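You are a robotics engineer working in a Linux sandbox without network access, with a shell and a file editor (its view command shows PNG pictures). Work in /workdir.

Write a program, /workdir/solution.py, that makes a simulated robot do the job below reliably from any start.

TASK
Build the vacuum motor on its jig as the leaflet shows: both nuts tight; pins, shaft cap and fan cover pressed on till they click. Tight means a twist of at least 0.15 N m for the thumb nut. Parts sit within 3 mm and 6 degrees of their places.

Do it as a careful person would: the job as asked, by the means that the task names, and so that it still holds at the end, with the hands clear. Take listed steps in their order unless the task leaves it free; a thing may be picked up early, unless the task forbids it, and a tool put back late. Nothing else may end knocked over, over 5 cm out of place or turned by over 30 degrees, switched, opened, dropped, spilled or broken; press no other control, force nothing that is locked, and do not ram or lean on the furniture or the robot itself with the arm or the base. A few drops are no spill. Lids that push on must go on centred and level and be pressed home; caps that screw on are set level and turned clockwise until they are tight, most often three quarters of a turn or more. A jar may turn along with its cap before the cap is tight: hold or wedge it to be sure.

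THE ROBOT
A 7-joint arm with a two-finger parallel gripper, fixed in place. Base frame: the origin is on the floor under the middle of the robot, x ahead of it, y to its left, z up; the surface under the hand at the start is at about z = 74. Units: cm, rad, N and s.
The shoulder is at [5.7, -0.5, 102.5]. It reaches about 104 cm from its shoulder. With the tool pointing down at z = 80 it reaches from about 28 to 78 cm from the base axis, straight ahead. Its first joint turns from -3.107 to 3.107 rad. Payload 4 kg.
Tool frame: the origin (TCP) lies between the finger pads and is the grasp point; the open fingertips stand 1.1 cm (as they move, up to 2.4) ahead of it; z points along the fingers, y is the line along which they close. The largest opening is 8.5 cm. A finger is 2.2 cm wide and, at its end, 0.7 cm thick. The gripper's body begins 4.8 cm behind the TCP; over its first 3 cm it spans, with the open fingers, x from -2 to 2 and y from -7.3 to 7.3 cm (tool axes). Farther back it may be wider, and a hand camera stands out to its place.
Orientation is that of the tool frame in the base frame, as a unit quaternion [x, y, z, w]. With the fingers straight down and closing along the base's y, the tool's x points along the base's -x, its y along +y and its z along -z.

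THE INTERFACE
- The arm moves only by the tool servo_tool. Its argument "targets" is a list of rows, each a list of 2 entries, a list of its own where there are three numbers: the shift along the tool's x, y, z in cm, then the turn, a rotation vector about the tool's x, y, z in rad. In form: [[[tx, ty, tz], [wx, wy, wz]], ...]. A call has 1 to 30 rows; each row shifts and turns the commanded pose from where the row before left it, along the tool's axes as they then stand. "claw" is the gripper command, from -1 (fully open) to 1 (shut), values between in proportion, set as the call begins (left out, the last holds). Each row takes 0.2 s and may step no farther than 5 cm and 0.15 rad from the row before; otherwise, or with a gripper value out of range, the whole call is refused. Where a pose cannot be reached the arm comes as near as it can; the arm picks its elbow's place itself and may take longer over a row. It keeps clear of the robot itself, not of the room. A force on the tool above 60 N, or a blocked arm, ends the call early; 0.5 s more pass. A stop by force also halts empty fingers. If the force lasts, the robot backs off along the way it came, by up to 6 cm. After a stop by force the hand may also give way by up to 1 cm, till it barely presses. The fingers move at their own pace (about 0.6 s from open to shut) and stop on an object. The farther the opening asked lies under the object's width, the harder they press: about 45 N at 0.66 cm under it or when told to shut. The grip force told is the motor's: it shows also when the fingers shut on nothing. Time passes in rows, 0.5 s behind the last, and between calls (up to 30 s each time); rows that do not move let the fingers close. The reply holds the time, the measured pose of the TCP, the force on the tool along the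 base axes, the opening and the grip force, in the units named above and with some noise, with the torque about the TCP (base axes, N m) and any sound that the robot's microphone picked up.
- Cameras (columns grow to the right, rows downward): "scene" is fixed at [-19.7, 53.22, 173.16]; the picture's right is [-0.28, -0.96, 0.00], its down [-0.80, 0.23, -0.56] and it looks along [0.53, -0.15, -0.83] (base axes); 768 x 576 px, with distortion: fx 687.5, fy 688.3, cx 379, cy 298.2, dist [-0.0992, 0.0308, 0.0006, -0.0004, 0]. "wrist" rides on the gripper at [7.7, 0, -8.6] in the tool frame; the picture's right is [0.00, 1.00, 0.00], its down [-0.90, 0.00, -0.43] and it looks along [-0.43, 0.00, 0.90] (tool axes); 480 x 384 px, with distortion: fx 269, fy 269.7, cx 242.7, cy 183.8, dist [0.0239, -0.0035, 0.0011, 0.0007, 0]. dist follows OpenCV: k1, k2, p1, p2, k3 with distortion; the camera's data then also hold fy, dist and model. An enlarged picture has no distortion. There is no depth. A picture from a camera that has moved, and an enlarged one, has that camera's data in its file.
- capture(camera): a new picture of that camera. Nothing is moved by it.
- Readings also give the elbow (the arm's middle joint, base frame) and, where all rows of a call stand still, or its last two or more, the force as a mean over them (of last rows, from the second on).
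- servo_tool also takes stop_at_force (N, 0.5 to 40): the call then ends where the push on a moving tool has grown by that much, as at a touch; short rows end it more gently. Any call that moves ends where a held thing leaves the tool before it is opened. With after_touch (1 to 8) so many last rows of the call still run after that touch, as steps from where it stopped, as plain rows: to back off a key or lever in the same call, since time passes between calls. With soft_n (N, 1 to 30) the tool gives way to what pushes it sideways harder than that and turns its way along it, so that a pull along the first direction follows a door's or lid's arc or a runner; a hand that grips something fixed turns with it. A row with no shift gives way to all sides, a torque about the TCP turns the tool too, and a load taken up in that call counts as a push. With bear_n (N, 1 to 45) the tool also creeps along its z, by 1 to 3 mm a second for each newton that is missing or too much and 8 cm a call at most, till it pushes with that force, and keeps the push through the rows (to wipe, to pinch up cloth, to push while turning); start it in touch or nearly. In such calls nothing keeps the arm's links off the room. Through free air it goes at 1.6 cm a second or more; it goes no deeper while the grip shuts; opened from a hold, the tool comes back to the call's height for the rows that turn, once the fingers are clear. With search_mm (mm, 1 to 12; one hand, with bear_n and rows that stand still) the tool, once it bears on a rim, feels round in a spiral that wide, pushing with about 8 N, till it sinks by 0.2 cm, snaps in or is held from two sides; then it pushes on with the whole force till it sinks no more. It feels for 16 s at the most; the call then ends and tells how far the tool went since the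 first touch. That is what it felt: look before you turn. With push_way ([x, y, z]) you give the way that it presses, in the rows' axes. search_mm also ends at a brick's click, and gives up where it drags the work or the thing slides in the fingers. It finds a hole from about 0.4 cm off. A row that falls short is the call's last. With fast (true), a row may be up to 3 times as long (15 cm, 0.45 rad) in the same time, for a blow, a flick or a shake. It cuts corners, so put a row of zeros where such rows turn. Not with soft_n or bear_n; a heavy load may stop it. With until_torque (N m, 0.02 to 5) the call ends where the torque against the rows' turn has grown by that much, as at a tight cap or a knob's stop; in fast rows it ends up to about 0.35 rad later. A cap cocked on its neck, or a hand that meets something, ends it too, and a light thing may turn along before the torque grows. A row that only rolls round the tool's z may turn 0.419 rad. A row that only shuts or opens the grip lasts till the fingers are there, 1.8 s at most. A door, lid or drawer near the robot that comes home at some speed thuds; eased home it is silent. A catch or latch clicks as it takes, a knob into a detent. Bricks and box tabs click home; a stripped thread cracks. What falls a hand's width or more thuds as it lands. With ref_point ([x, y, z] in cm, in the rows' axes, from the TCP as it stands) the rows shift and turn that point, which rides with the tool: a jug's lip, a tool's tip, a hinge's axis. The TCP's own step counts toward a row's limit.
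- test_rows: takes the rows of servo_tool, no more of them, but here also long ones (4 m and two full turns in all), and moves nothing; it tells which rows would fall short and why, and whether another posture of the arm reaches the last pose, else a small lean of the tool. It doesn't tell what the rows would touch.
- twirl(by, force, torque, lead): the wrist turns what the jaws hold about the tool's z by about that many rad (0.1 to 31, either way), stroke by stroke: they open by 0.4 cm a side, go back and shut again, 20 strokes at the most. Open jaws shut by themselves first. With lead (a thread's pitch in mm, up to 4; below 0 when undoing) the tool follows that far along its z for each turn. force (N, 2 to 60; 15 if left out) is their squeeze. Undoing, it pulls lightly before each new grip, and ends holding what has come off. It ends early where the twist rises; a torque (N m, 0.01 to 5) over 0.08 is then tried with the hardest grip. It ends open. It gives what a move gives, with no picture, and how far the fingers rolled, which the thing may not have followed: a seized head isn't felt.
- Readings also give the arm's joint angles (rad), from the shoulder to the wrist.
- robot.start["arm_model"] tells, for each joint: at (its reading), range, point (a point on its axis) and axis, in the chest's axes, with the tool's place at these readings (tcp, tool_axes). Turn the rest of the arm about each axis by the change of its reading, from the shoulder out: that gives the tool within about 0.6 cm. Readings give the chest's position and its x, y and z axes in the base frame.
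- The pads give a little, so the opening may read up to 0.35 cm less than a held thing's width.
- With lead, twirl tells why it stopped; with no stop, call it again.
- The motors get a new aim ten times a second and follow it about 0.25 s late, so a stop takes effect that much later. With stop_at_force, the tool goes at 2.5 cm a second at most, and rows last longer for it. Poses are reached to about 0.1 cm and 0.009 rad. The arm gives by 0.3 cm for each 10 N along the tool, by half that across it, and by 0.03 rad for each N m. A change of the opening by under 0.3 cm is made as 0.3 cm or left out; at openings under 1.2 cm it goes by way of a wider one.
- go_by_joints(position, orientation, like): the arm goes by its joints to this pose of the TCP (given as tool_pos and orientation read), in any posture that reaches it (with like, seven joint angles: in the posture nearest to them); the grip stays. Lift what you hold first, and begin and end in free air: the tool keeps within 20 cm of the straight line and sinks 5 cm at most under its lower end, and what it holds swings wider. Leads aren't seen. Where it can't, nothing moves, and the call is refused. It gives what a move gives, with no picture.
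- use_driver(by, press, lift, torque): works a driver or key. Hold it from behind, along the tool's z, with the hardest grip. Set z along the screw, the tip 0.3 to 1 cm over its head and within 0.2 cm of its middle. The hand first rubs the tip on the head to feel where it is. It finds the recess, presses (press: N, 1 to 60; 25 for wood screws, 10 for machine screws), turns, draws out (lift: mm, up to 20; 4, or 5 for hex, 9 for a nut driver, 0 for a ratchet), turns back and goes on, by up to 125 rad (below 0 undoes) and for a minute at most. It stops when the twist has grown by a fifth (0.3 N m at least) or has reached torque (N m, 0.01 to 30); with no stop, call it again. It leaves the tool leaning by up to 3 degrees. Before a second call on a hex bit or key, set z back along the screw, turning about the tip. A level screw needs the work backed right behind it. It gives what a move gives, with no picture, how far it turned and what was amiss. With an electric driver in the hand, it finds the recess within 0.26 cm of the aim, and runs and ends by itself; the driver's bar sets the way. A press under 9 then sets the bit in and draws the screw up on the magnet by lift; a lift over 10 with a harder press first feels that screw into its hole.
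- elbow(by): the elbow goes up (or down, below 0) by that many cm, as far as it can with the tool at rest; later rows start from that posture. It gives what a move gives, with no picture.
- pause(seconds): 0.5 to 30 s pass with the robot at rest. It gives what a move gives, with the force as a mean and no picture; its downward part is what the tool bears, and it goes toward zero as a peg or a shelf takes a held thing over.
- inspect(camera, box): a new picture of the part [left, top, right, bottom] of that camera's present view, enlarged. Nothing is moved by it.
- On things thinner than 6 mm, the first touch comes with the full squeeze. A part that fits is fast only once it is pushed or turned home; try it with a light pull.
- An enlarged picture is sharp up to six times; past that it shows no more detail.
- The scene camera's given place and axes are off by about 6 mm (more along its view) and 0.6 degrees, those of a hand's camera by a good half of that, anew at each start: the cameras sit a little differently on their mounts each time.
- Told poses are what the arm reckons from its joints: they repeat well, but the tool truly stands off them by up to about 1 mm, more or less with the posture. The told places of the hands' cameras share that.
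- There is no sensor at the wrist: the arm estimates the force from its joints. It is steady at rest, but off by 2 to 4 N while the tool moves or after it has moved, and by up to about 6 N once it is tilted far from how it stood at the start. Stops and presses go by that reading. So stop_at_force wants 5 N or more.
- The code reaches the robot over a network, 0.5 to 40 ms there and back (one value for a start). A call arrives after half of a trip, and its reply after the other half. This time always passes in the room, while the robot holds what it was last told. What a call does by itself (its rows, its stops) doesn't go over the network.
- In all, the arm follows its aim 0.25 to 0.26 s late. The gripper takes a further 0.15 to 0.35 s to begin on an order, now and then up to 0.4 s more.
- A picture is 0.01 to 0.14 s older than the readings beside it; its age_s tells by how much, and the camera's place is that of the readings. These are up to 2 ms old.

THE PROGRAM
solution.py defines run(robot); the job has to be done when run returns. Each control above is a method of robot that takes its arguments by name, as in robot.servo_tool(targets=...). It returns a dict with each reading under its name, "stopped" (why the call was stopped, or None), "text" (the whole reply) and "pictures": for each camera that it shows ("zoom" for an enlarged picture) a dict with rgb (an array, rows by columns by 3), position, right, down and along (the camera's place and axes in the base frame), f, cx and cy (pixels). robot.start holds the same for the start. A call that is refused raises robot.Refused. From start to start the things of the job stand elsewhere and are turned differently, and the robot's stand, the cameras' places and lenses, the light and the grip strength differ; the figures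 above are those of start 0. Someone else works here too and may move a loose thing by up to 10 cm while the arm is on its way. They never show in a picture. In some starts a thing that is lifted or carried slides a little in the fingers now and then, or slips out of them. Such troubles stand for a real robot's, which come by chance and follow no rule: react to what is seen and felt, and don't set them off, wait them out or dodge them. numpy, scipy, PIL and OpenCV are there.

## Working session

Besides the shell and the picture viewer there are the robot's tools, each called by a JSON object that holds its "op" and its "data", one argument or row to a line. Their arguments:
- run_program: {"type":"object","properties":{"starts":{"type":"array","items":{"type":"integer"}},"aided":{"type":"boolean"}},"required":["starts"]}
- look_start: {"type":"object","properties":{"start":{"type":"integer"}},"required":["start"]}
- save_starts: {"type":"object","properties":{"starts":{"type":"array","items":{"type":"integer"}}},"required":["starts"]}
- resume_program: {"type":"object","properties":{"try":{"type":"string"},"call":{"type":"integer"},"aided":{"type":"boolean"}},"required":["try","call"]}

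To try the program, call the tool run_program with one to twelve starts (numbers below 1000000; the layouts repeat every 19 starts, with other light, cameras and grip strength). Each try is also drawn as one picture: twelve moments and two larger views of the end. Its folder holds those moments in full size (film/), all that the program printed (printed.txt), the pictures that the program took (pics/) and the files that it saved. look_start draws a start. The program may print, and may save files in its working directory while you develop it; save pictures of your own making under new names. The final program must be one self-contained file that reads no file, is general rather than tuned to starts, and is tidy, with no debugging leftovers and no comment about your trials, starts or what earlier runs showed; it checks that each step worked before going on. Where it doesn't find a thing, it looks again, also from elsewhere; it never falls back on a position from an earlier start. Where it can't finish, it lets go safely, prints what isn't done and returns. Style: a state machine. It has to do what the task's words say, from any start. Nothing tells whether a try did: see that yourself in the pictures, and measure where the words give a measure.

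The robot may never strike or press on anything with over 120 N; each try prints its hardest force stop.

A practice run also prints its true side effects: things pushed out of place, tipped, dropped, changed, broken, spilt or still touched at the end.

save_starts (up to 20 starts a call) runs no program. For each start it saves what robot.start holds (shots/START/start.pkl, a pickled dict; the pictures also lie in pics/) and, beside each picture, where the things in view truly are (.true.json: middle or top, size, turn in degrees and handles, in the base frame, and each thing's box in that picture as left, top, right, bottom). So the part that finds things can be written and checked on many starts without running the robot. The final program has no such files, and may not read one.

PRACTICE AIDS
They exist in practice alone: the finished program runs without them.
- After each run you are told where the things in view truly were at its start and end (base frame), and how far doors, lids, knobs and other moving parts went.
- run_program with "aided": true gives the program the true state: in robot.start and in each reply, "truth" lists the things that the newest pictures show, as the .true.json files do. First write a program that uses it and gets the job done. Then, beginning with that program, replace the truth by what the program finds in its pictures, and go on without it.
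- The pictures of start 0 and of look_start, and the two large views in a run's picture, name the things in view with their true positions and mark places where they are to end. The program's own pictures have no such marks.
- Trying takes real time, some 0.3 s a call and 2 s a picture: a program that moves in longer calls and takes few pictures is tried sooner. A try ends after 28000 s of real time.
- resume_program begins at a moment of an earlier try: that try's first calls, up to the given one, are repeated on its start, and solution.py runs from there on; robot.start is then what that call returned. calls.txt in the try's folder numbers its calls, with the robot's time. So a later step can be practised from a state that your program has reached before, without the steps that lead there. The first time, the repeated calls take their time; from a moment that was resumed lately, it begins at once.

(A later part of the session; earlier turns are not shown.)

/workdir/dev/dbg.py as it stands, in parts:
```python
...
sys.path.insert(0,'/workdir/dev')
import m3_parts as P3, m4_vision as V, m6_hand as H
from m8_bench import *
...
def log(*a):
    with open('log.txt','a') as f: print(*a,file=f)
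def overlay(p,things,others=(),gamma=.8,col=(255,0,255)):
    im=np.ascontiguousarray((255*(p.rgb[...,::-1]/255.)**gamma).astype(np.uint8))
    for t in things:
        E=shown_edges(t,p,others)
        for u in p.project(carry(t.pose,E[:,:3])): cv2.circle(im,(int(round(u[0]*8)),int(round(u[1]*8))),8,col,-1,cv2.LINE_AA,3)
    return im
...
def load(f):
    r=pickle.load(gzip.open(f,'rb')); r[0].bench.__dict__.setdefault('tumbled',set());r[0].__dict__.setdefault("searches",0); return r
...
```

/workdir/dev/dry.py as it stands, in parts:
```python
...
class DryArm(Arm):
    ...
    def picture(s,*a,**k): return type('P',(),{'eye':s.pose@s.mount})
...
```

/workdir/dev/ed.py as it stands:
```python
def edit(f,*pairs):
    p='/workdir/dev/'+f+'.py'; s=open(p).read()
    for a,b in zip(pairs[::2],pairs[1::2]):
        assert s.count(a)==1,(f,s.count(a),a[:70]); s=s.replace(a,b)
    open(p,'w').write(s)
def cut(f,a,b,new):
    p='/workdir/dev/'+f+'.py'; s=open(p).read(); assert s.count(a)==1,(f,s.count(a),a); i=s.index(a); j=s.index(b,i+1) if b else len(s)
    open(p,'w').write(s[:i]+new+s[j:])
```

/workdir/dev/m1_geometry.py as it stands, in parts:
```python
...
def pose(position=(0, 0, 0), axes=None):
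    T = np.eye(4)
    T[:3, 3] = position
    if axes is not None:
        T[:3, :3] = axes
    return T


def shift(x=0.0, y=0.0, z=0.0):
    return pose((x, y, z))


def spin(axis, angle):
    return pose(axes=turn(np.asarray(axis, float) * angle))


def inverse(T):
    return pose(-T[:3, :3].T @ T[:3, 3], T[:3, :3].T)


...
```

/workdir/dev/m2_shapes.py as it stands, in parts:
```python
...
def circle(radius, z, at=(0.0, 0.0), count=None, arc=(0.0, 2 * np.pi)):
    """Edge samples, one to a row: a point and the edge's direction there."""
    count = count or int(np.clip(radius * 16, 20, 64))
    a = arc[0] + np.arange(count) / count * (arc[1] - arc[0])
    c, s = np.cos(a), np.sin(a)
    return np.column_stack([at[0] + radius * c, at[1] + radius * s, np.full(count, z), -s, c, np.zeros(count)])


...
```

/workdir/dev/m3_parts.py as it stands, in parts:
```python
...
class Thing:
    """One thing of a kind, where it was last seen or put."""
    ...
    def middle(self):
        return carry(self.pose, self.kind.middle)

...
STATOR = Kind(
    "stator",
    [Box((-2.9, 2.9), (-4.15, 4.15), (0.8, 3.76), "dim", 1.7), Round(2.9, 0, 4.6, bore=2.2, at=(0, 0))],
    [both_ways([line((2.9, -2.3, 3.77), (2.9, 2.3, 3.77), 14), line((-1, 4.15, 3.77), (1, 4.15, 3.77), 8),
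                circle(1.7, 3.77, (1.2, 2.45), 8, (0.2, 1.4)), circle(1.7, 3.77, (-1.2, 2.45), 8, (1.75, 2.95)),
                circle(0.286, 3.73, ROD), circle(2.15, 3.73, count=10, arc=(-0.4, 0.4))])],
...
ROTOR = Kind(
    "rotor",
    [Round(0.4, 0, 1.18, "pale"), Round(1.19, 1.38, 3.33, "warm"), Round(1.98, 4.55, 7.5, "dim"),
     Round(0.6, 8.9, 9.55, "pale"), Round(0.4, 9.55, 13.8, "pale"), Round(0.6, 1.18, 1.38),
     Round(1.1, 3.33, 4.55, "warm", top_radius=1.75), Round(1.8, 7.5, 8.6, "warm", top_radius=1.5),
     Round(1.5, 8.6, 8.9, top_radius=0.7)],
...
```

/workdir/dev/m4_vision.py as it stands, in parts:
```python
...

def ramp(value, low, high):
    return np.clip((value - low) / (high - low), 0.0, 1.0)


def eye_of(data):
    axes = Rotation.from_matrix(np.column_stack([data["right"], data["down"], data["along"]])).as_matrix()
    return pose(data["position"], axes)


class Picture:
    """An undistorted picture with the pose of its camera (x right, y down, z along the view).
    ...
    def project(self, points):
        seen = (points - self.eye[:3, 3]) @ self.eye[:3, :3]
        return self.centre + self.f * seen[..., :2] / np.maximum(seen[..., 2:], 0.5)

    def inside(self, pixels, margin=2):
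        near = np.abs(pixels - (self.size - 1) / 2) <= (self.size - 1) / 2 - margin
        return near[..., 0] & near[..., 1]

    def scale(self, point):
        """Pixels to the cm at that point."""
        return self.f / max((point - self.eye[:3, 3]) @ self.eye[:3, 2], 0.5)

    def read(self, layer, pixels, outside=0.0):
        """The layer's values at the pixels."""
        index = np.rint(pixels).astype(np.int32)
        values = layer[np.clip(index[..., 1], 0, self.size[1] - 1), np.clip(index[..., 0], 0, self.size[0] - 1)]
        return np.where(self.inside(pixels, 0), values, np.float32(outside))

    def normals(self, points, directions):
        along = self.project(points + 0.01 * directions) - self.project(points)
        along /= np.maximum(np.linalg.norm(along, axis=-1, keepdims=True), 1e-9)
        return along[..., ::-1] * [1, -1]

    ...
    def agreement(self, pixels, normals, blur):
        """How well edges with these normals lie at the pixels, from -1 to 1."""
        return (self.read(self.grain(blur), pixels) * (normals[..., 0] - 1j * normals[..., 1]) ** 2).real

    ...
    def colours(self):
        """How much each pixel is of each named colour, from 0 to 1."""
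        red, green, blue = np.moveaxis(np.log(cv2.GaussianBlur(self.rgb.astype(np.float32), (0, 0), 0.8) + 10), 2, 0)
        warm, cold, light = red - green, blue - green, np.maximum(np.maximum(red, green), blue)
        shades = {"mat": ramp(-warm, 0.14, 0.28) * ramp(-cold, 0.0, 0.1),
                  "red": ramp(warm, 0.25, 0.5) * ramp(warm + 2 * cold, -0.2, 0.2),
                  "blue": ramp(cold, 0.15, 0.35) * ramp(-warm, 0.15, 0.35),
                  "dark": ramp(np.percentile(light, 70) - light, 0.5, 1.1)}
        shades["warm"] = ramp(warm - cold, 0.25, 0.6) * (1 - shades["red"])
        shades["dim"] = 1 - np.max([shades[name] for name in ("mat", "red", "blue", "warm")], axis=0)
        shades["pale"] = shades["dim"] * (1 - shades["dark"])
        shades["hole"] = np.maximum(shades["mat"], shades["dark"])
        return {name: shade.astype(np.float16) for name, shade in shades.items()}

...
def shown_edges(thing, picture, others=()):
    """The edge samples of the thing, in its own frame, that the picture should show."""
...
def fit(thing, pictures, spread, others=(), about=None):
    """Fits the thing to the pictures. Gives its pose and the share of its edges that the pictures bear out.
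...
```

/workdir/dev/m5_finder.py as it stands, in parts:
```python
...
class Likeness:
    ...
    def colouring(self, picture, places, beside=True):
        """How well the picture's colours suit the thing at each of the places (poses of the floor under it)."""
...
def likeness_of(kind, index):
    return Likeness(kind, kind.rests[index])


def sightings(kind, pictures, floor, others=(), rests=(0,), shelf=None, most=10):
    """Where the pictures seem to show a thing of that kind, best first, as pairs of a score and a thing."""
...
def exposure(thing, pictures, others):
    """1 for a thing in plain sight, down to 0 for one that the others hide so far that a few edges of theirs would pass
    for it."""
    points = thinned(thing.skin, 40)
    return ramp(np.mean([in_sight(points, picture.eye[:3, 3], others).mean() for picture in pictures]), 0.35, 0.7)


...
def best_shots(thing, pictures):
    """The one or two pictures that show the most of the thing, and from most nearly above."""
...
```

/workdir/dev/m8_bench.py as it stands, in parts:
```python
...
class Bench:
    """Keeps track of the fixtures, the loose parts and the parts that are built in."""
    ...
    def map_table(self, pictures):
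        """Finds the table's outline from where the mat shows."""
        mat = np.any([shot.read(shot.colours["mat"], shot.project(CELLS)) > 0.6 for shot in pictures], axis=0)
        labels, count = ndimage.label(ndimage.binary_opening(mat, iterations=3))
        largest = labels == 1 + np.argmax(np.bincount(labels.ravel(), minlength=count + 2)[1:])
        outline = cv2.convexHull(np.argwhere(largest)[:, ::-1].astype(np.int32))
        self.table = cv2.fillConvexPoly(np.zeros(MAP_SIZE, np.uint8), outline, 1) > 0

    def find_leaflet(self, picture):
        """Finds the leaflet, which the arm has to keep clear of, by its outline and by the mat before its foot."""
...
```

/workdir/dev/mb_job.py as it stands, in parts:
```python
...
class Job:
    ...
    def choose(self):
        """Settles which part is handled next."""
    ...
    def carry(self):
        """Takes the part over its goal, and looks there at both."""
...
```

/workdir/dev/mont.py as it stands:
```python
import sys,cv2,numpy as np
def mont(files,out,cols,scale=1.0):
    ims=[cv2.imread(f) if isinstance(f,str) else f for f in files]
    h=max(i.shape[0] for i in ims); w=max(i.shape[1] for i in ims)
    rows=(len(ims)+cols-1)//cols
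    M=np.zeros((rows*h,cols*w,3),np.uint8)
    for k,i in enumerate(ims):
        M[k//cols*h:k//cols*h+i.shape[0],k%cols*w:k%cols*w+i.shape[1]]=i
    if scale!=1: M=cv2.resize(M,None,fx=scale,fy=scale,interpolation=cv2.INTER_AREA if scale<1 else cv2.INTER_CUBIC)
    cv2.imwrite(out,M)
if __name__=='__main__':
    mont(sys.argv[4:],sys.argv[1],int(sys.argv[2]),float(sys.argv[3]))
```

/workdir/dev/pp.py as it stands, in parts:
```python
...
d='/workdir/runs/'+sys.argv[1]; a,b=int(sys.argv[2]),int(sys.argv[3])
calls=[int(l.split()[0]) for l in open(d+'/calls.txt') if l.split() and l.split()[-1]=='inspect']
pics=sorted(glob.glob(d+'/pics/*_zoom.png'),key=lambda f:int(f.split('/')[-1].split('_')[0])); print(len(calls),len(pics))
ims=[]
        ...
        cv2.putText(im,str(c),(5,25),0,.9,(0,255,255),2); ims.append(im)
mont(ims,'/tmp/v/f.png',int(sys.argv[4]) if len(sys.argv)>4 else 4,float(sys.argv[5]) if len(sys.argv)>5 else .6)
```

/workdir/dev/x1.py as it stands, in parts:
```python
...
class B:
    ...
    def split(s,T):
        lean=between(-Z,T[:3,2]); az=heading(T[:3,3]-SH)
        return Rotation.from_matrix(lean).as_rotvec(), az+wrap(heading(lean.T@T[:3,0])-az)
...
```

View /workdir/runs/049_start110/film.png

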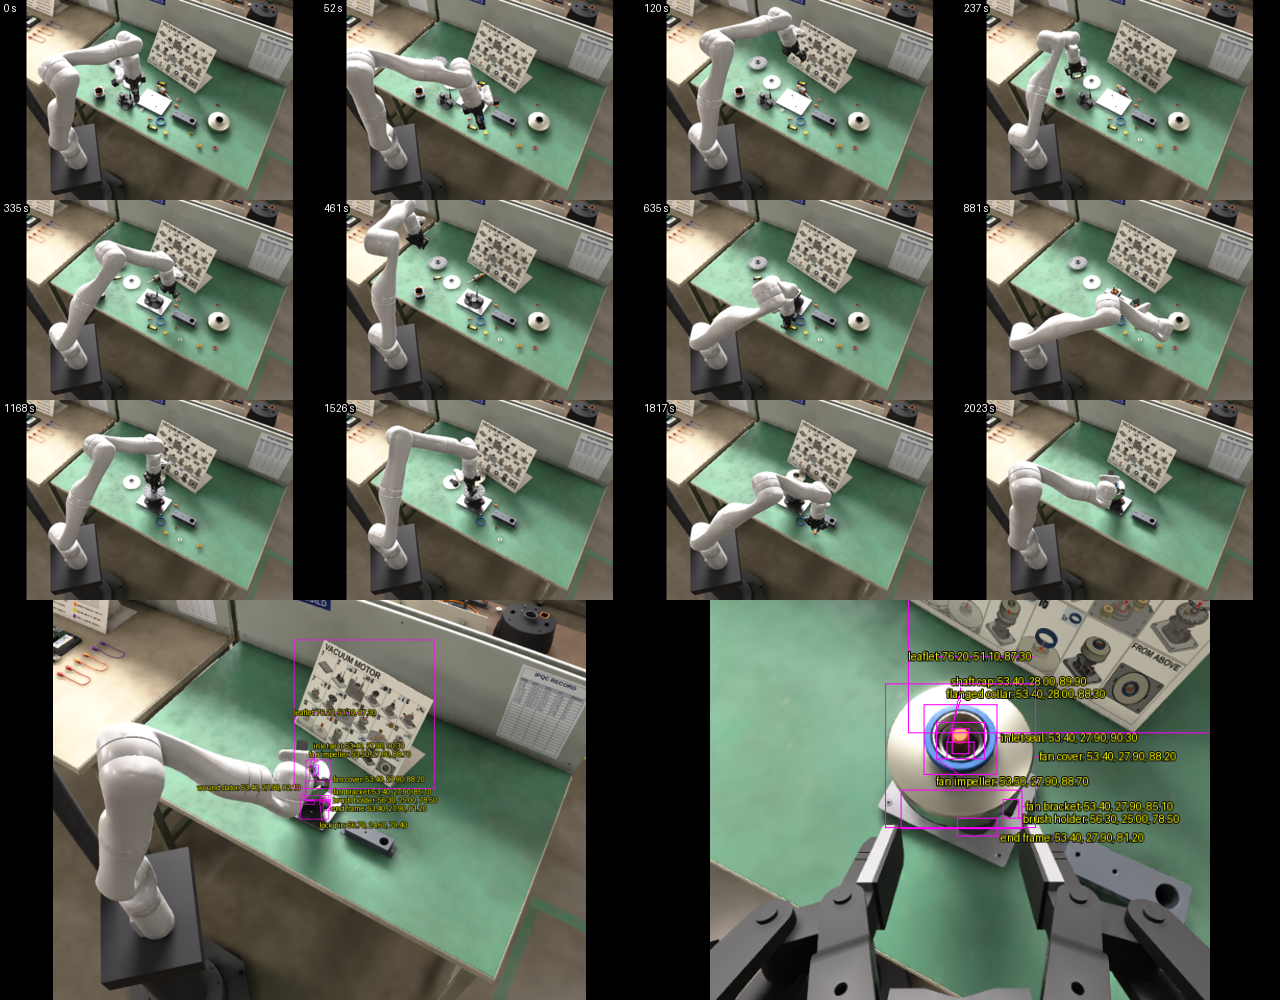

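```bash
cd /workdir/dev; cat > _t2.py <<'E'
import dbg,glob,json,sys
from dbg import *
from mont import mont
d='/workdir/runs/049_start110'
calls=[int(l.split()[0]) for l in open(d+'/calls.txt') if l.split() and l.split()[-1]=='inspect']
pics=sorted(glob.glob(d+'/pics/*_zoom.png'),key=lambda f:int(f.split('/')[-1].split('_')[0]))
T=Thing(STATOR,shift(21.9,41.3,74.0)@spin(Z,np.radians(-176)))
ims=[]
for c,f in zip(calls,pics):
    if c>330: break
    j=json.load(open(f[:-3]+'json')); j['rgb']=cv2.imread(f)[...,::-1].copy()
    p=Picture(j,eye_of(j))
    sh=p.inside(p.project(T.skin)).mean()
    if sh>0.3 and c>1:
        s=sightings(STATOR,[p],74.0)
        L=likeness_of(STATOR,0)
        pl,b=fit(T,[p],(0.4,0.4,0.1,0,0,0.15))
        col={n:round(float(p.read(p.colours[n],p.project(carry(pl,sp)),.6).mean()),2) for n,sp in L.spots.items()}
        print(c,'in %.2f'%sh,'fit %.2f'%b,col,'col %.2f'%L.colouring(p,pl[None])[0],[(round(a,2),t.middle.round(1).tolist()) for a,t in s[:1]])
        im=overlay(p,[Thing(STATOR,pl)]); u=p.project(T.middle).astype(int); r=int(7*p.scale(T.middle))
        im=cv2.copyMakeBorder(im,r*2,r*2,r*2,r*2,0)[u[1]+r:u[1]+3*r,u[0]+r:u[0]+3*r]; im=cv2.resize(im,(300,300)); cv2.putText(im,str(c),(5,25),0,.9,(0,255,255),2); ims.append(im)
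mont(ims,'/tmp/v/f.png',4,1.0)
E
./py _t2.py
```

```text
16 in 0.98 fit 0.75 {np.str_('dark'): 1.0, np.str_('dim'): 1.0, np.str_('warm'): 1.0} col 0.24 [(np.float64(0.16), [21.9, 41.5, 76.3])]
19 in 0.49 fit 0.79 {np.str_('dark'): 0.88, np.str_('dim'): 0.74, np.str_('warm'): 0.78} col 0.53 [(np.float64(0.25), [21.1, 41.1, 76.3])]
53 in 1.00 fit 0.34 {np.str_('dark'): 0.19, np.str_('dim'): 0.69, np.str_('warm'): 0.0} col 0.09 [(np.float64(0.14), [20.6, 43.2, 76.3])]
55 in 1.00 fit 0.67 {np.str_('dark'): 1.0, np.str_('dim'): 0.97, np.str_('warm'): 0.52} col 0.23 [(np.float64(0.1), [20.7, 27.3, 76.3])]
70 in 0.44 fit 0.72 {np.str_('dark'): 0.74, np.str_('dim'): 0.76, np.str_('warm'): 0.7} col 0.39 [(np.float64(0.21), [23.5, 40.3, 76.3])]
243 in 0.97 fit 0.76 {np.str_('dark'): 1.0, np.str_('dim'): 1.0, np.str_('warm'): 1.0} col 0.30 [(np.float64(0.11), [22.0, 41.5, 76.3])]
246 in 0.50 fit 0.77 {np.str_('dark'): 0.9, np.str_('dim'): 0.74, np.str_('warm'): 0.76} col 0.57 [(np.float64(0.45), [22.1, 41.4, 76.3])]
277 in 0.66 fit 0.77 {np.str_('dark'): 0.96, np.str_('dim'): 0.87, np.str_('warm'): 0.81} col 0.36 [(np.float64(0.27), [22.0, 41.5, 76.3])]
296 in 1.00 fit 0.62 {np.str_('dark'): 1.0, np.str_('dim'): 0.96, np.str_('warm'): 0.6} col 0.44 [(np.float64(0.28), [21.8, 41.5, 76.3])]
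298 in 1.00 fit 0.76 {np.str_('dark'): 1.0, np.str_('dim'): 0.99, np.str_('warm'): 0.99} col 0.06 []
303 in 1.00 fit 0.73 {np.str_('dark'): 0.99, np.str_('dim'): 0.71, np.str_('warm'): 1.0} col 0.52 [(np.float64(0.4), [21.8, 41.4, 76.3])]
307 in 1.00 fit 0.74 {np.str_('dark'): 0.95, np.str_('dim'): 0.51, np.str_('warm'): 0.97} col 0.13 []
```

View /tmp/v/f.png

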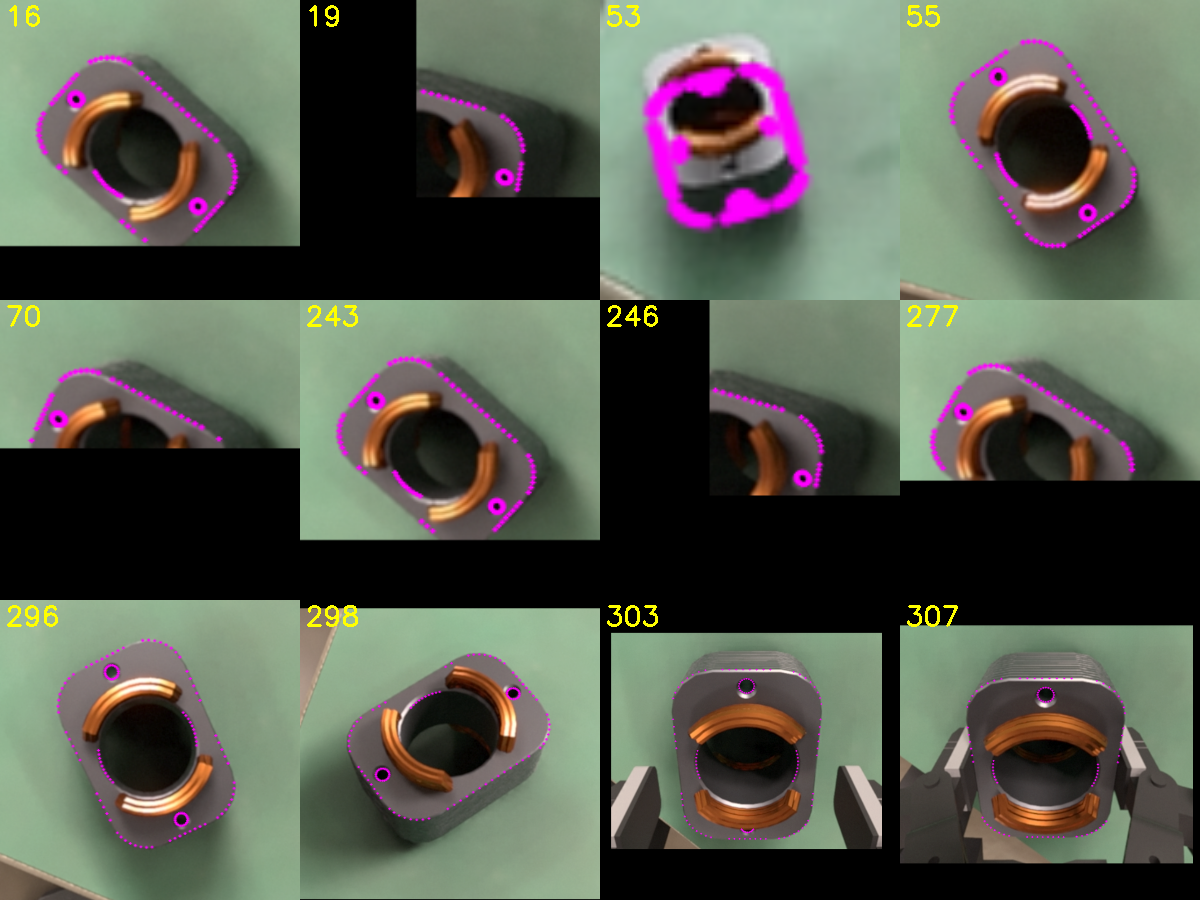

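```bash
cd /workdir/dev; cat > _t2.py <<'E'
import glob,json,sys,cv2,numpy as np
for d in sorted(glob.glob('/workdir/runs/04[0-9]_start*')+glob.glob('/workdir/runs/03[89]_start*')):
    pics=sorted(glob.glob(d+'/pics/*_zoom.png'),key=lambda f:int(f.split('/')[-1].split('_')[0]))[1:24]
    if len(pics)<20: continue
    W=[];C=[];pm=[]
    for f in pics:
        im=cv2.imread(f)[::4,::4,::-1].astype(np.float32); r,g,b=np.moveaxis(np.log(im+10),2,0); w=r-g;c=b-g
        m=(w<-0.06)&(c<0.0)&(g>np.log(60))
        W.append(w[m]);C.append(c[m])
        if m.mean()>.5: pm.append(np.median(w[m]))
    W=np.concatenate(W);C=np.concatenate(C)
    print(d[14:],'warm',np.percentile(W,[10,50,90]).round(2),'cold',np.percentile(C,[10,50,90]).round(2),'pic medians %.2f..%.2f'%(min(pm),max(pm)))
E
./py _t2.py
```

```text
038_start32 warm [-0.36 -0.31 -0.27] cold [-0.23 -0.21 -0.19] pic medians -0.33..-0.29
038_start33 warm [-0.39 -0.35 -0.31] cold [-0.2  -0.18 -0.16] pic medians -0.38..-0.33
038_start34 warm [-0.37 -0.32 -0.28] cold [-0.29 -0.26 -0.24] pic medians -0.35..-0.30
038_start35 warm [-0.3  -0.26 -0.22] cold [-0.28 -0.25 -0.23] pic medians -0.28..-0.25
038_start36 warm [-0.32 -0.28 -0.23] cold [-0.28 -0.26 -0.24] pic medians -0.30..-0.25
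039_start37 warm [-0.35 -0.32 -0.28] cold [-0.24 -0.22 -0.21] pic medians -0.33..-0.30
039_start42 warm [-0.39 -0.34 -0.29] cold [-0.28 -0.23 -0.2 ] pic medians -0.37..-0.30
039_start44 warm [-0.32 -0.28 -0.24] cold [-0.24 -0.22 -0.2 ] pic medians -0.30..-0.26
039_start45 warm [-0.43 -0.35 -0.29] cold [-0.27 -0.22 -0.19] pic medians -0.41..-0.29
039_start55 warm [-0.33 -0.3  -0.26] cold [-0.27 -0.26 -0.25] pic medians -0.31..-0.28
039_start59 warm [-0.42 -0.37 -0.32] cold [-0.25 -0.23 -0.2 ] pic medians -0.39..-0.32
040_start46 warm [-0.4  -0.35 -0.3 ] cold [-0.24 -0.22 -0.2 ] pic medians -0.38..-0.32
040_start47 warm [-0.39 -0.35 -0.31] cold [-0.22 -0.2  -0.18] pic medians -0.37..-0.34
040_start50 warm [-0.44 -0.39 -0.34] cold [-0.23 -0.18 -0.15] pic medians -0.41..-0.35
040_start56 warm [-0.36 -0.31 -0.25] cold [-0.27 -0.24 -0.22] pic medians -0.32..-0.27
040_start63 warm [-0.38 -0.34 -0.3 ] cold [-0.22 -0.21 -0.19] pic medians -0.37..-0.33
040_start64 warm [-0.41 -0.37 -0.32] cold [-0.18 -0.17 -0.15] pic medians -0.39..-0.35
041_start100 warm [-0.37 -0.32 -0.27] cold [-0.28 -0.25 -0.22] pic medians -0.35..-0.27
041_start105 warm [-0.41 -0.37 -0.33] cold [-0.19 -0.17 -0.16] pic medians -0.39..-0.35
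041_start106 warm [-0.32 -0.28 -0.24] cold [-0.31 -0.29 -0.27] pic medians -0.29..-0.27
041_start95 warm [-0.35 -0.31 -0.26] cold [-0.24 -0.21 -0.18] pic medians -0.33..-0.29
041_start96 warm [-0.44 -0.39 -0.35] cold [-0.21 -0.18 -0.15] pic medians -0.41..-0.37
041_start98 warm [-0.39 -0.34 -0.29] cold [-0.26 -0.23 -0.2 ] pic medians -0.36..-0.30
042_start100 warm [-0.37 -0.32 -0.27] cold [-0.28 -0.25 -0.22] pic medians -0.35..-0.27
046_start100 warm [-0.37 -0.32 -0.27] cold [-0.28 -0.25 -0.22] pic medians -0.36..-0.27
046_start105 warm [-0.41 -0.37 -0.33] cold [-0.19 -0.17 -0.16] pic medians -0.39..-0.36
046_start95 warm [-0.35 -0.31 -0.26] cold [-0.24 -0.21 -0.18] pic medians -0.33..-0.29
046_start97 warm [-0.38 -0.33 -0.29] cold [-0.21 -0.19 -0.17] pic medians -0.35..-0.32
046_start98 warm [-0.39 -0.34 -0.29] cold [-0.26 -0.23 -0.2 ] pic medians -0.36..-0.30
046_start99 warm [-0.34 -0.3  -0.25] cold [-0.21 -0.18 -0.16] pic medians -0.32..-0.27
047_start101 warm [-0.33 -0.28 -0.23] cold [-0.34 -0.28 -0.24] pic medians -0.30..-0.25
047_start102 warm [-0.4  -0.35 -0.3 ] cold [-0.26 -0.22 -0.19] pic medians -0.37..-0.32
047_start103 warm [-0.38 -0.32 -0.27] cold [-0.27 -0.25 -0.23] pic medians -0.36..-0.28
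047_start104 warm [-0.28 -0.25 -0.21] cold [-0.29 -0.26 -0.25] pic medians -0.26..-0.23
047_start107 warm [-0.38 -0.34 -0.3 ] cold [-0.21 -0.19 -0.18] pic medians -0.37..-0.33
047_start108 warm [-0.3  -0.27 -0.23] cold [-0.27 -0.25 -0.24] pic medians -0.28..-0.24
048_start104 warm [-0.28 -0.25 -0.21] cold [-0.29 -0.26 -0.25] pic medians -0.26..-0.23
049_start109 warm [-0.36 -0.32 -0.28] cold [-0.24 -0.22 -0.2 ] pic medians -0.34..-0.30
049_start110 warm [-0.3  -0.25 -0.19] cold [-0.3  -0.25 -0.23] pic medians -0.29..-0.20
049_start111 warm [-0.35 -0.3  -0.26] cold [-0.24 -0.22 -0.2 ] pic medians -0.33..-0.27
049_start112 warm [-0.34 -0.3  -0.26] cold [-0.28 -0.26 -0.25] pic medians -0.32..-0.27
049_start113 warm [-0.34 -0.31 -0.27] cold [-0.24 -0.22 -0.2 ] pic medians -0.32..-0.28
049_start123 warm [-0.36 -0.31 -0.27] cold [-0.27 -0.25 -0.23] pic medians -0.33..-0.28
```

```bash
cd /workdir/dev; cat > _e.py <<'E'
from ed import *
edit('m4_vision','''        """How much each pixel is of each named colour, from 0 to 1."""
''','''        """How much each pixel is of each named colour, from 0 to 1. The mat's green is paler in warm light and in a
        sheen, so it is taken from the picture."""
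''','''        shades = {"mat": ramp(-warm, 0.14, 0.28) * ramp(-cold, 0.0, 0.1),
''','''        greenish = (warm < -0.1) & (cold < -0.05)
        mat_green = min(-np.median(warm[greenish]), MAT_GREEN) if greenish.mean() > 0.15 else MAT_GREEN
        shades = {"mat": ramp(-warm / mat_green, 0.44, 0.87) * ramp(-cold, 0.0, 0.1),
''','''def ramp(value, low, high):''','''MAT_GREEN = 0.32


def ramp(value, low, high):''')
E
cp m4_vision.py /tmp/m4_old.py; ./py _e.py; cat > col.py <<'E'
"""margins of the sighting scores under colour casts"""
import dbg,pickle,time,glob,sys,os,collections
from dbg import *
NEW=Picture.colours.func
def OLD(self):
    red, green, blue = np.moveaxis(np.log(cv2.GaussianBlur(self.rgb.astype(np.float32), (0, 0), 0.8) + 10), 2, 0)
    warm, cold, light = red - green, blue - green, np.maximum(np.maximum(red, green), blue)
    shades = {"mat": ramp(-warm, 0.14, 0.28) * ramp(-cold, 0.0, 0.1),
              "red": ramp(warm, 0.25, 0.5) * ramp(warm + 2 * cold, -0.2, 0.2),
              "blue": ramp(cold, 0.15, 0.35) * ramp(-warm, 0.15, 0.35),
              "dark": ramp(np.percentile(light, 70) - light, 0.5, 1.1)}
    shades["warm"] = ramp(warm - cold, 0.25, 0.6) * (1 - shades["red"])
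    shades["dim"] = 1 - np.max([shades[name] for name in ("mat", "red", "blue", "warm")], axis=0)
    shades["pale"] = shades["dim"] * (1 - shades["dark"])
    shades["hole"] = np.maximum(shades["mat"], shades["dark"])
    return {name: shade.astype(np.float16) for name, shade in shades.items()}
CASTS={'none':(1,1,1),'warm':(1.07,1,.94),'cool':(.93,1,1.07),'magenta':(1.05,1,1.05)}
def cast(p,g,f):
    q=Picture.__new__(Picture); q.__dict__.update(p.__dict__); q.rgb=np.clip(p.rgb*np.array(g),0,255).astype(np.uint8); q.__dict__['colours']=f(q); return q
if __name__=='__main__':
    R=collections.defaultdict(list)
    for d in sorted(glob.glob('../runs/03[89]_*')+glob.glob('../runs/04[068]_*')):
        f=sorted(glob.glob(d+'/fits/find*.pkl'))
        if not f: continue
        pictures,things,missing,floor=pickle.load(open(f[0],'rb'))
        job,_,_=dbg.load(sorted(glob.glob(d+'/states/*choose.pkl'))[0]); B=job.bench; memo={}
        for t in B.loose+[B.jig,B.stand]:
            shots=best_shots(t,pictures); others=B.things(but=t)
            pl,b=fit(t,shots,(.1,.1,.03,0,0,.05),others); L=likeness_of(t.kind,0); under=(pl@inverse(L.rest))[None]; ex=exposure(t,shots,others)
            for cn,g in CASTS.items():
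                for fn,fx in (('old',OLD),('new',NEW)):
                    qs=[memo.get((id(s),cn,fn)) or memo.setdefault((id(s),cn,fn),cast(s,g,fx)) for s in shots]
                    R[t.kind.name,cn,fn].append(b*ex*max(L.colouring(q,under,under[0,2,3]<floor+.3)[0] for q in qs))
            if len(memo)>60: memo={}
    print('%-13s'%'',' | '.join('%-27s'%c for c in CASTS))
    for k in sorted({k[0] for k in R}):
        print('%-13s'%k,' | '.join(' > '.join('%.2f %.2f %2d'%(min(v),np.median(v),sum(x<.22 for x in v)) for v in (R[k,c,'old'],R[k,c,'new'])) for c in CASTS))
E
time ./py col.py
```

```text
              none                        | warm                        | cool                        | magenta                    
bearing       0.78 0.92  0 > 0.78 0.92  0 | 0.53 0.92  0 > 0.78 0.92  0 | 0.78 0.92  0 > 0.78 0.92  0 | 0.67 0.92  0 > 0.78 0.92  0
brush holder  0.60 0.86  0 > 0.60 0.86  0 | 0.46 0.86  0 > 0.61 0.86  0 | 0.60 0.86  0 > 0.60 0.86  0 | 0.56 0.86  0 > 0.60 0.86  0
collar        0.50 0.65  0 > 0.50 0.65  0 | 0.33 0.64  0 > 0.50 0.65  0 | 0.50 0.65  0 > 0.50 0.65  0 | 0.50 0.65  0 > 0.50 0.65  0
end frame     0.47 0.70  0 > 0.47 0.70  0 | 0.17 0.70  3 > 0.46 0.70  0 | 0.48 0.69  0 > 0.48 0.69  0 | 0.31 0.70  0 > 0.47 0.70  0
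fan bracket   0.47 0.80  0 > 0.47 0.80  0 | 0.48 0.78  0 > 0.48 0.80  0 | 0.47 0.80  0 > 0.47 0.80  0 | 0.47 0.77  0 > 0.47 0.80  0
fan cover     0.71 0.89  0 > 0.71 0.89  0 | 0.43 0.80  0 > 0.67 0.85  0 | 0.71 0.89  0 > 0.71 0.89  0 | 0.60 0.86  0 > 0.71 0.89  0
impeller      0.67 0.87  0 > 0.67 0.87  0 | 0.44 0.87  0 > 0.66 0.87  0 | 0.67 0.87  0 > 0.67 0.87  0 | 0.64 0.87  0 > 0.67 0.87  0
inlet seal    0.76 0.88  0 > 0.76 0.88  0 | 0.33 0.81  0 > 0.53 0.82  0 | 0.78 0.88  0 > 0.78 0.88  0 | 0.64 0.88  0 > 0.76 0.88  0
jig           0.50 0.91  0 > 0.50 0.91  0 | 0.40 0.89  0 > 0.50 0.92  0 | 0.50 0.92  0 > 0.50 0.92  0 | 0.50 0.91  0 > 0.50 0.92  0
lock pin      0.30 0.67  0 > 0.30 0.67  0 | 0.30 0.65  0 > 0.30 0.67  0 | 0.30 0.67  0 > 0.30 0.67  0 | 0.30 0.66  0 > 0.30 0.67  0
rotor         0.26 0.45  0 > 0.33 0.45  0 | 0.15 0.46  1 > 0.31 0.46  0 | 0.32 0.45  0 > 0.32 0.45  0 | 0.19 0.45  1 > 0.33 0.46  0
shaft cap     0.56 0.70  0 > 0.56 0.70  0 | 0.53 0.69  0 > 0.56 0.70  0 | 0.56 0.70  0 > 0.56 0.70  0 | 0.56 0.70  0 > 0.56 0.70  0
spacer        0.74 0.91  0 > 0.74 0.91  0 | 0.15 0.91  1 > 0.74 0.91  0 | 0.74 0.91  0 > 0.74 0.91  0 | 0.37 0.91  0 > 0.74 0.91  0
stand         0.52 0.91  0 > 0.52 0.91  0 | 0.30 0.91  0 > 0.52 0.91  0 | 0.52 0.91  0 > 0.52 0.91  0 | 0.40 0.91  0 > 0.52 0.91  0
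stator        0.25 0.76  0 > 0.63 0.76  0 | 0.00 0.58  2 > 0.62 0.75  0 | 0.63 0.75  0 > 0.63 0.75  0 | 0.06 0.65  2 > 0.61 0.75  0
thumb nut     0.86 0.93  0 > 0.86 0.93  0 | 0.46 0.92  0 > 0.85 0.93  0 | 0.86 0.93  0 > 0.86 0.93  0 | 0.66 0.93  0 > 0.85 0.93  0
real	1m19.150s
user	1m18.748s
sys	0m0.472s
```

```bash
cd /workdir/dev; cat > _e.py <<'E'
from ed import *
edit('m4_vision','''        mat_green = min(-np.median(warm[greenish]), MAT_GREEN) if greenish.mean() > 0.15 else MAT_GREEN
''','''        mat_green = np.clip(-np.median(warm[greenish]), *MAT_GREENS) if greenish.mean() > 0.15 else MAT_GREENS[1]
''','MAT_GREEN = 0.32','MAT_GREENS = (0.17, 0.32)')
E
./py _e.py; cat > _t2.py <<'E'
from col import *
import json
from mont import mont
ims=[]
for d in sorted(glob.glob('../runs/04[79]_*')):
    pics=sorted(glob.glob(d+'/pics/*_zoom.png'),key=lambda f:int(f.split('/')[-1].split('_')[0]))[:23]
    P=[]
    for f in pics:
        j=json.load(open(f[:-3]+'json')); j['rgb']=cv2.imread(f)[...,::-1].copy(); P.append(Picture(j,eye_of(j)))
    out=[]
    for cn in ('none','warm','cool'):
        for fx in (OLD,NEW):
            Q=[cast(p,CASTS[cn],fx) for p in P]; b=Bench(None); b.map_table(Q[:1]); a1=b.table.sum()/4
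            b.map_table([q for q in Q[1:] if np.mean(q.colours['mat']>.5)>.1]); 
            if cn!='cool': b.find_leaflet(Q[0])
            out.append('%d/%d %s'%(a1,b.table.sum()/4,b.leaflet and b.leaflet.pose[:2,3].round().astype(int)))
    print(d[-8:],' | '.join(out),flush=True)
E
time ./py _t2.py
```

```text
start101 9062/10208 [56 47] | 9108/10295 [56 47] | 1955/3505 [56 47] | 9092/10261 [56 47] | 9138/10312 None | 9138/10312 None
start102 9223/10013 [79 34] | 9223/10014 [79 34] | 9134/9975 [79 34] | 9217/9985 [79 34] | 9282/10044 None | 9282/10044 None
start103 9027/10235 [67 39] | 9070/10235 [67 39] | 1872/9862 [67 39] | 9054/10235 [67 39] | 9133/10276 None | 9136/10277 None
start104 5149/8350 [60 57] | 9480/9041 [60 57] | 400/202 [83 77] | 9430/9027 [60 57] | 9506/9052 None | 9506/9056 None
start107 10009/10063 [72 43] | 10011/10063 [72 43] | 4394/10017 [72 43] | 9986/10054 [72 43] | 10091/10075 None | 10098/10075 None
start108 10018/9948 [78 34] | 10042/10045 [78 34] | 2904/512 [78 34] | 10026/10033 [78 34] | 10112/10050 None | 10113/10050 None
start109 7493/9572 [70 41] | 9800/9573 [70 41] | 2975/9409 [70 41] | 7676/9569 [70 41] | 9841/9595 None | 9841/9595 None
start110 9034/7734 [68 48] | 10094/10139 [68 48] | 6232/1390 [68 48] | 9034/10133 [68 48] | 10193/10153 None | 10194/10164 None
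start111 9233/9901 [75 40] | 9233/9904 [75 40] | 8790/8456 [75 40] | 9220/9901 [75 40] | 9314/9936 None | 9314/9936 None
start112 10185/10278 [60 54] | 10248/10293 [60 54] | 2321/9730 [60 54] | 10193/10279 [60 54] | 10303/10320 None | 10303/10320 None
start113 9962/10166 [69 38] | 9967/10166 [69 38] | 3669/9967 [69 38] | 9951/10160 [69 38] | 10079/10190 None | 10079/10190 None
start123 8429/10323 [60 53] | 8429/10354 [60 53] | 8359/9798 [60 53] | 8384/10323 [60 53] | 8488/10362 None | 8488/10362 None
real	1m58.382s
user	1m57.249s
sys	0m0.818s
```

```bash
cd /workdir/dev; cat > col2.py <<'E'
from col import *
dice=np.random.default_rng(0)
P={'none':lambda a:a,'dark':lambda a:a*.65,'bright':lambda a:a*1.3,'blur':lambda a:cv2.GaussianBlur(a,(0,0),1.2),'grain':lambda a:a+cv2.GaussianBlur(dice.normal(size=a.shape).astype(np.float32),(0,0),1)*14,'warm2':lambda a:a*np.float32([1.12,1,.88]),'cool2':lambda a:a*np.float32([.88,1,1.14])}
def alter(p,f): return Picture({'rgb':np.clip(f(p.rgb.astype(np.float32)),0,255).astype(np.uint8),'f':p.f,'cx':p.centre[0],'cy':p.centre[1]},p.eye,p.hand)
if __name__=='__main__':
    R=collections.defaultdict(list); G=[]
    for d in sorted(glob.glob('../runs/03[89]_*')+glob.glob('../runs/04[068]_*')):
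        f=sorted(glob.glob(d+'/fits/find*.pkl'))
        if not f: continue
        pictures,things,missing,floor=pickle.load(open(f[0],'rb'))
        G.append(int(np.median(np.concatenate([p.rgb[::8,::8,1][p.colours['mat'][::8,::8]>.5] for p in pictures]))))
        job,_,_=dbg.load(sorted(glob.glob(d+'/states/*choose.pkl'))[0]); B=job.bench
        S={t:best_shots(t,pictures) for t in B.loose+[B.jig,B.stand]}
        for cn,g in P.items():
            memo={}
            for t,shots in S.items():
                others=B.things(but=t); qs=[memo.get(id(s)) or memo.setdefault(id(s),alter(s,g)) for s in shots]
                pl,b=fit(t,qs,(.07,.07,.03,0,0,.01),others); L=likeness_of(t.kind,0); under=(pl@inverse(L.rest))[None]
                R[t.kind.name,cn].append(b*max(L.colouring(q,under,under[0,2,3]<floor+.3)[0] for q in qs))
    print(sorted(G)); print('%-13s'%'',' | '.join('%-12s'%c for c in P))
    for k in sorted({k[0] for k in R}):
        print('%-13s'%k,' | '.join('%.2f %.2f %2d'%(min(v),np.median(v),sum(x<.22 for x in v)) for v in (R[k,c] for c in P)))
E
time ./py col2.py
```

```text
[106, 107, 116, 116, 117, 118, 120, 121, 122, 123, 124, 125, 130, 131, 135, 137, 137, 137, 137, 144, 145, 145, 149, 155]
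              none         | dark         | bright       | blur         | grain        | warm2        | cool2       
bearing       0.79 0.92  0 | 0.76 0.90  0 | 0.80 0.93  0 | 0.74 0.86  0 | 0.77 0.92  0 | 0.79 0.92  0 | 0.68 0.92  0
brush holder  0.62 0.86  0 | 0.61 0.84  0 | 0.62 0.86  0 | 0.61 0.79  0 | 0.61 0.84  0 | 0.65 0.84  0 | 0.62 0.85  0
collar        0.50 0.65  0 | 0.49 0.63  0 | 0.51 0.65  0 | 0.40 0.57  0 | 0.51 0.64  0 | 0.47 0.64  0 | 0.43 0.65  0
end frame     0.44 0.70  0 | 0.41 0.67  0 | 0.46 0.71  0 | 0.42 0.63  0 | 0.42 0.66  0 | 0.44 0.69  0 | 0.35 0.69  0
fan bracket   0.47 0.79  0 | 0.44 0.77  0 | 0.48 0.81  0 | 0.37 0.68  0 | 0.46 0.79  0 | 0.47 0.77  0 | 0.36 0.75  0
fan cover     0.65 0.89  0 | 0.63 0.87  0 | 0.65 0.89  0 | 0.65 0.87  0 | 0.63 0.88  0 | 0.46 0.75  0 | 0.55 0.86  0
impeller      0.67 0.87  0 | 0.66 0.86  0 | 0.67 0.84  0 | 0.70 0.82  0 | 0.67 0.87  0 | 0.55 0.86  0 | 0.50 0.86  0
inlet seal    0.75 0.88  0 | 0.67 0.84  0 | 0.77 0.90  0 | 0.71 0.83  0 | 0.68 0.86  0 | 0.26 0.57  0 | 0.55 0.88  0
jig           0.51 0.92  0 | 0.49 0.91  0 | 0.52 0.92  0 | 0.52 0.87  0 | 0.51 0.92  0 | 0.42 0.85  0 | 0.51 0.92  0
lock pin      0.30 0.68  0 | 0.30 0.66  0 | 0.30 0.67  0 | 0.26 0.60  0 | 0.30 0.67  0 | 0.30 0.67  0 | 0.30 0.65  0
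rotor         0.32 0.45  0 | 0.29 0.43  0 | 0.32 0.45  0 | 0.30 0.42  0 | 0.22 0.44  0 | 0.25 0.44  0 | 0.29 0.43  0
shaft cap     0.56 0.70  0 | 0.54 0.68  0 | 0.57 0.68  0 | 0.53 0.64  0 | 0.54 0.69  0 | 0.55 0.69  0 | 0.23 0.70  0
spacer        0.74 0.91  0 | 0.71 0.89  0 | 0.75 0.92  0 | 0.71 0.86  0 | 0.75 0.90  0 | 0.73 0.91  0 | 0.43 0.91  0
stand         0.52 0.91  0 | 0.51 0.88  0 | 0.53 0.92  0 | 0.52 0.85  0 | 0.51 0.90  0 | 0.52 0.91  0 | 0.47 0.89  0
stator        0.64 0.76  0 | 0.61 0.73  0 | 0.64 0.77  0 | 0.56 0.68  0 | 0.52 0.75  0 | 0.30 0.75  0 | 0.27 0.68  0
thumb nut     0.83 0.93  0 | 0.81 0.90  0 | 0.83 0.93  0 | 0.73 0.87  0 | 0.83 0.92  0 | 0.82 0.92  0 | 0.69 0.92  0
real	1m59.873s
user	1m59.705s
sys	0m0.268s
```

```bash
cd /workdir; python - <<'E'
import glob,re,collections,numpy as np
D=collections.defaultdict(list)
for f in glob.glob('runs/0[34][0-9]_start*/log.txt'):
    n=int(f[5:8])
    if n<38: continue
    cur=None
    for l in open(f).read().split('\n')+['']:
        m=re.match(r'FIT (f\d+)_\S+ (\S+) (.*?) step .* borne (\S+)',l)
        key=m and (m.group(1),m.group(2),m.group(3))
        if cur and key!=cur[0]:
            who=cur[0][1]; D[who,cur[0][2]].append(cur[1][-1] if who=='trace' else max(cur[1])); cur=None
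        if m:
            cur=cur or (key,[]); cur[1].append(float(m.group(4)))
W=sorted({k[0] for k in D}); K=sorted({k[1] for k in D})
print('%-13s'%'',*['%-22s'%w for w in W])
for k in K:
    print('%-13s'%k,*['%-22s'%(' '.join('%.2f'%x for x in (sorted(D[w,k])[:3]+[np.median(D[w,k])])) if D[w,k] else '') for w in W])
E
```

```text
              examine                locate                 look_in_hand           recognise              sight                  take                   trace                 
bearing       0.07 0.51 0.51 0.80    0.68 0.78 0.81 0.82    0.60 0.61 0.67 0.78    0.00 0.00 0.07 0.83                           0.52 0.54 0.61 0.83    0.37 0.40 0.49 0.76   
brush holder  0.75 0.75 0.75 0.81    0.89 0.89 0.91 0.91    0.69 0.70 0.71 0.81    0.00 0.00 0.00 0.90                           -0.00 -0.00 0.00 0.86  0.11 0.69 0.71 0.78   
collar        0.17 0.52 0.55 0.60    0.76 0.78 0.79 0.79    0.51 0.55 0.55 0.62    0.00 0.00 0.00 0.74                           0.61 0.62 0.63 0.69    0.54 0.55 0.56 0.60   
end frame     0.24 0.59 0.61 0.66    0.30 0.30 0.31 0.65    0.48 0.50 0.51 0.57    0.25 0.63 0.64 0.68                           0.61 0.62 0.63 0.66    0.42 0.44 0.44 0.51   
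fan bracket   0.56 0.56 0.60 0.62    0.89 0.89 0.90 0.90    0.62 0.64 0.64 0.68    0.02 0.04 0.84 0.89                           -0.00 0.64 0.72 0.81   0.60 0.69 0.70 0.77   
fan cover     0.57 0.57 0.57 0.62    0.70 0.76 0.77 0.77    0.59 0.64 0.68 0.73    0.01 0.03 0.39 0.79                           0.04 0.46 0.52 0.73    0.43 0.53 0.55 0.77   
impeller      0.58 0.60 0.64 0.70    0.77 0.78 0.78 0.78    0.68 0.70 0.72 0.76    0.76 0.77 0.77 0.78                           0.61 0.69 0.69 0.74    0.65 0.66 0.68 0.77   
inlet seal    0.77 0.77 0.77 0.84    0.75 0.79 0.81 0.81    0.75 0.77 0.79 0.82    0.76 0.77 0.78 0.79                           0.72 0.74 0.75 0.79    0.68 0.70 0.72 0.74   
lock pin      0.65 0.66 0.67 0.76    0.67 0.68 0.75 0.78    0.38 0.55 0.56 0.70    -0.00 0.00 0.00 0.77                          0.57 0.59 0.60 0.73    0.41 0.44 0.50 0.60   
rotor         0.49 0.55 0.56 0.64    0.48 0.50 0.51 0.52    0.44 0.46 0.47 0.64    0.17 0.26 0.42 0.48                           0.41 0.43 0.43 0.56    0.27 0.37 0.39 0.50   
shaft cap     0.65 0.68 0.69 0.76    0.62 0.68 0.68 0.73    0.67 0.68 0.68 0.75    0.62 0.65 0.66 0.72                           0.64 0.65 0.66 0.78    0.52 0.55 0.56 0.68   
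spacer        0.63 0.68 0.68 0.73    0.88 0.89 0.90 0.90    0.67 0.68 0.70 0.73    0.00 0.00 0.67 0.90                           0.00 0.82 0.82 0.84    0.58 0.59 0.62 0.69   
stator        0.56 0.56 0.57 0.60    0.04 0.04 0.06 0.67    0.57 0.74 0.76 0.82    0.04 0.06 0.25 0.65                           0.04 0.06 0.50 0.63    0.41 0.57 0.61 0.68   
thumb nut     0.23 0.33 0.50 0.74    0.80 0.81 0.83 0.83    0.58 0.59 0.63 0.73    0.28 0.30 0.41 0.82                           0.40 0.42 0.52 0.73    0.43 0.44 0.53 0.69   
work                                                                                                      -0.01 0.00 0.00 0.55                                                
```

```bash
cd /workdir/dev; cat look.py; cat > _t2.py <<'E'
from col2 import *
import re
from mont import mont
F=[]
for f in sorted(glob.glob('../runs/03[89]_*/log.txt')+glob.glob('../runs/04[06]_*/log.txt')):
    seen={}
    for l in open(f):
        m=re.match(r'FIT ((f\d+)_\S+) (recognise|take|trace) rotor step .* borne (\S+)',l)
        if m: seen[m.group(2),m.group(3)]=(f[:-7]+'fits/'+m.group(1)+'.pkl',m.group(3),float(m.group(4)))
    F+=seen.values()
pickle.dump(F,open('/tmp/rotorfits.pkl','wb'))
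G=collections.defaultdict(list); ims=[]
for f,who,b in F:
    thing,pictures,spread,others,about,r=pickle.load(open(f,'rb'))
    if b<.3: continue
    t=Thing(ROTOR,r[0]); p=pictures[-1]; E=shown_edges(t,p,others); pts=carry(t.pose,E[:,:3]); n=p.normals(pts,E[:,3:]@t.pose[:3,:3].T)
    a=p.agreement(p.project(pts),n,0.025*p.scale(pts.mean(0)))
    lying=abs(t.pose[2,2])<.5
    for e,x in zip(E,a):
        rad=round(float(np.hypot(e[0],e[1])),2)
        G[lying,('flank',rad,0 if e[2]<1.3 else 1) if abs(e[5])>.9 else ('ring',rad,round(float(e[2]),2))].append(x)
    if lying and len(ims)<6 and b<.46:
        im=np.ascontiguousarray(p.rgb[...,::-1]); im=cv2.resize(im,None,fx=1.3,fy=1.3)
        for u,x in zip(p.project(pts),a): cv2.circle(im,tuple(np.round(u*1.3+.15).astype(int)),1,(0,255,0) if x>.4 else (255,0,255),-1)
        ims.append(im)
for k in sorted(G): print(k,len(G[k]),'%.2f'%np.mean(G[k]))
mont(ims,'/tmp/v/f.png',2,1.0)
E
./py _t2.py
```

```text
from dbg import *
import glob
# look.py run start scale fitnumber... : overlays of fit results drawn after enlarging -> /tmp/v/f.png
def big(p,things,k=2,others=()):
    im=cv2.resize(np.ascontiguousarray((255*(p.rgb[...,::-1]/255.)**.75).astype(np.uint8)),None,fx=k,fy=k,interpolation=cv2.INTER_CUBIC)
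    for t in things:
        E=shown_edges(t,p,others)
        for u in (p.project(carry(t.pose,E[:,:3]))+.5)*k-.5: cv2.circle(im,(int(round(u[0]*8)),int(round(u[1]*8))),8,(255,0,255),-1,cv2.LINE_AA,3)
    return im
if __name__=='__main__':
    ims=[]
    for n in sys.argv[4:]:
        f=glob.glob('../runs/%s_start%s/fits/f%s*.pkl'%(sys.argv[1],sys.argv[2],n)); f.sort()
        th,ps,sp,ot,ab,r=pickle.load(open(f[0],'rb')); ims+=[big(p,[Thing(th.kind,r[0])],float(sys.argv[3]),[o for o in ot if o is not th]) for p in ps]
    w=max(1,int(1600/ims[0].shape[1])); w=min(w,len(ims)); ims=[cv2.resize(i,ims[0].shape[1::-1]) for i in ims]; ims+=[ims[0]*0]*(-len(ims)%w)
    cv2.imwrite('/tmp/v/f.png',np.vstack([np.hstack(ims[k:k+w]) for k in range(0,len(ims),w)]))
(np.False_, ('flank', 0.4, 1)) 795 0.66
(np.False_, ('flank', 0.6, 1)) 710 0.81
(np.False_, ('flank', 1.98, 1)) 662 0.57
(np.False_, ('ring', 0.36, 13.83)) 588 0.34
(np.False_, ('ring', 0.6, 9.55)) 399 0.84
(np.False_, ('ring', 1.98, 4.55)) 575 0.50
(np.False_, ('ring', 1.98, 7.5)) 1054 0.48
(np.True_, ('flank', 0.4, 0)) 932 0.48
(np.True_, ('flank', 0.4, 1)) 1469 0.56
(np.True_, ('flank', 0.6, 1)) 1499 0.51
(np.True_, ('flank', 1.19, 1)) 1083 0.71
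(np.True_, ('flank', 1.98, 1)) 1589 0.60
(np.True_, ('ring', 0.36, 0.0)) 410 0.36
(np.True_, ('ring', 0.36, 13.83)) 751 0.24
(np.True_, ('ring', 0.6, 9.55)) 849 0.34
(np.True_, ('ring', 1.19, 1.42)) 618 0.01
(np.True_, ('ring', 1.19, 3.33)) 635 0.41
(np.True_, ('ring', 1.98, 4.55)) 1349 0.58
(np.True_, ('ring', 1.98, 7.5)) 1669 0.53
```

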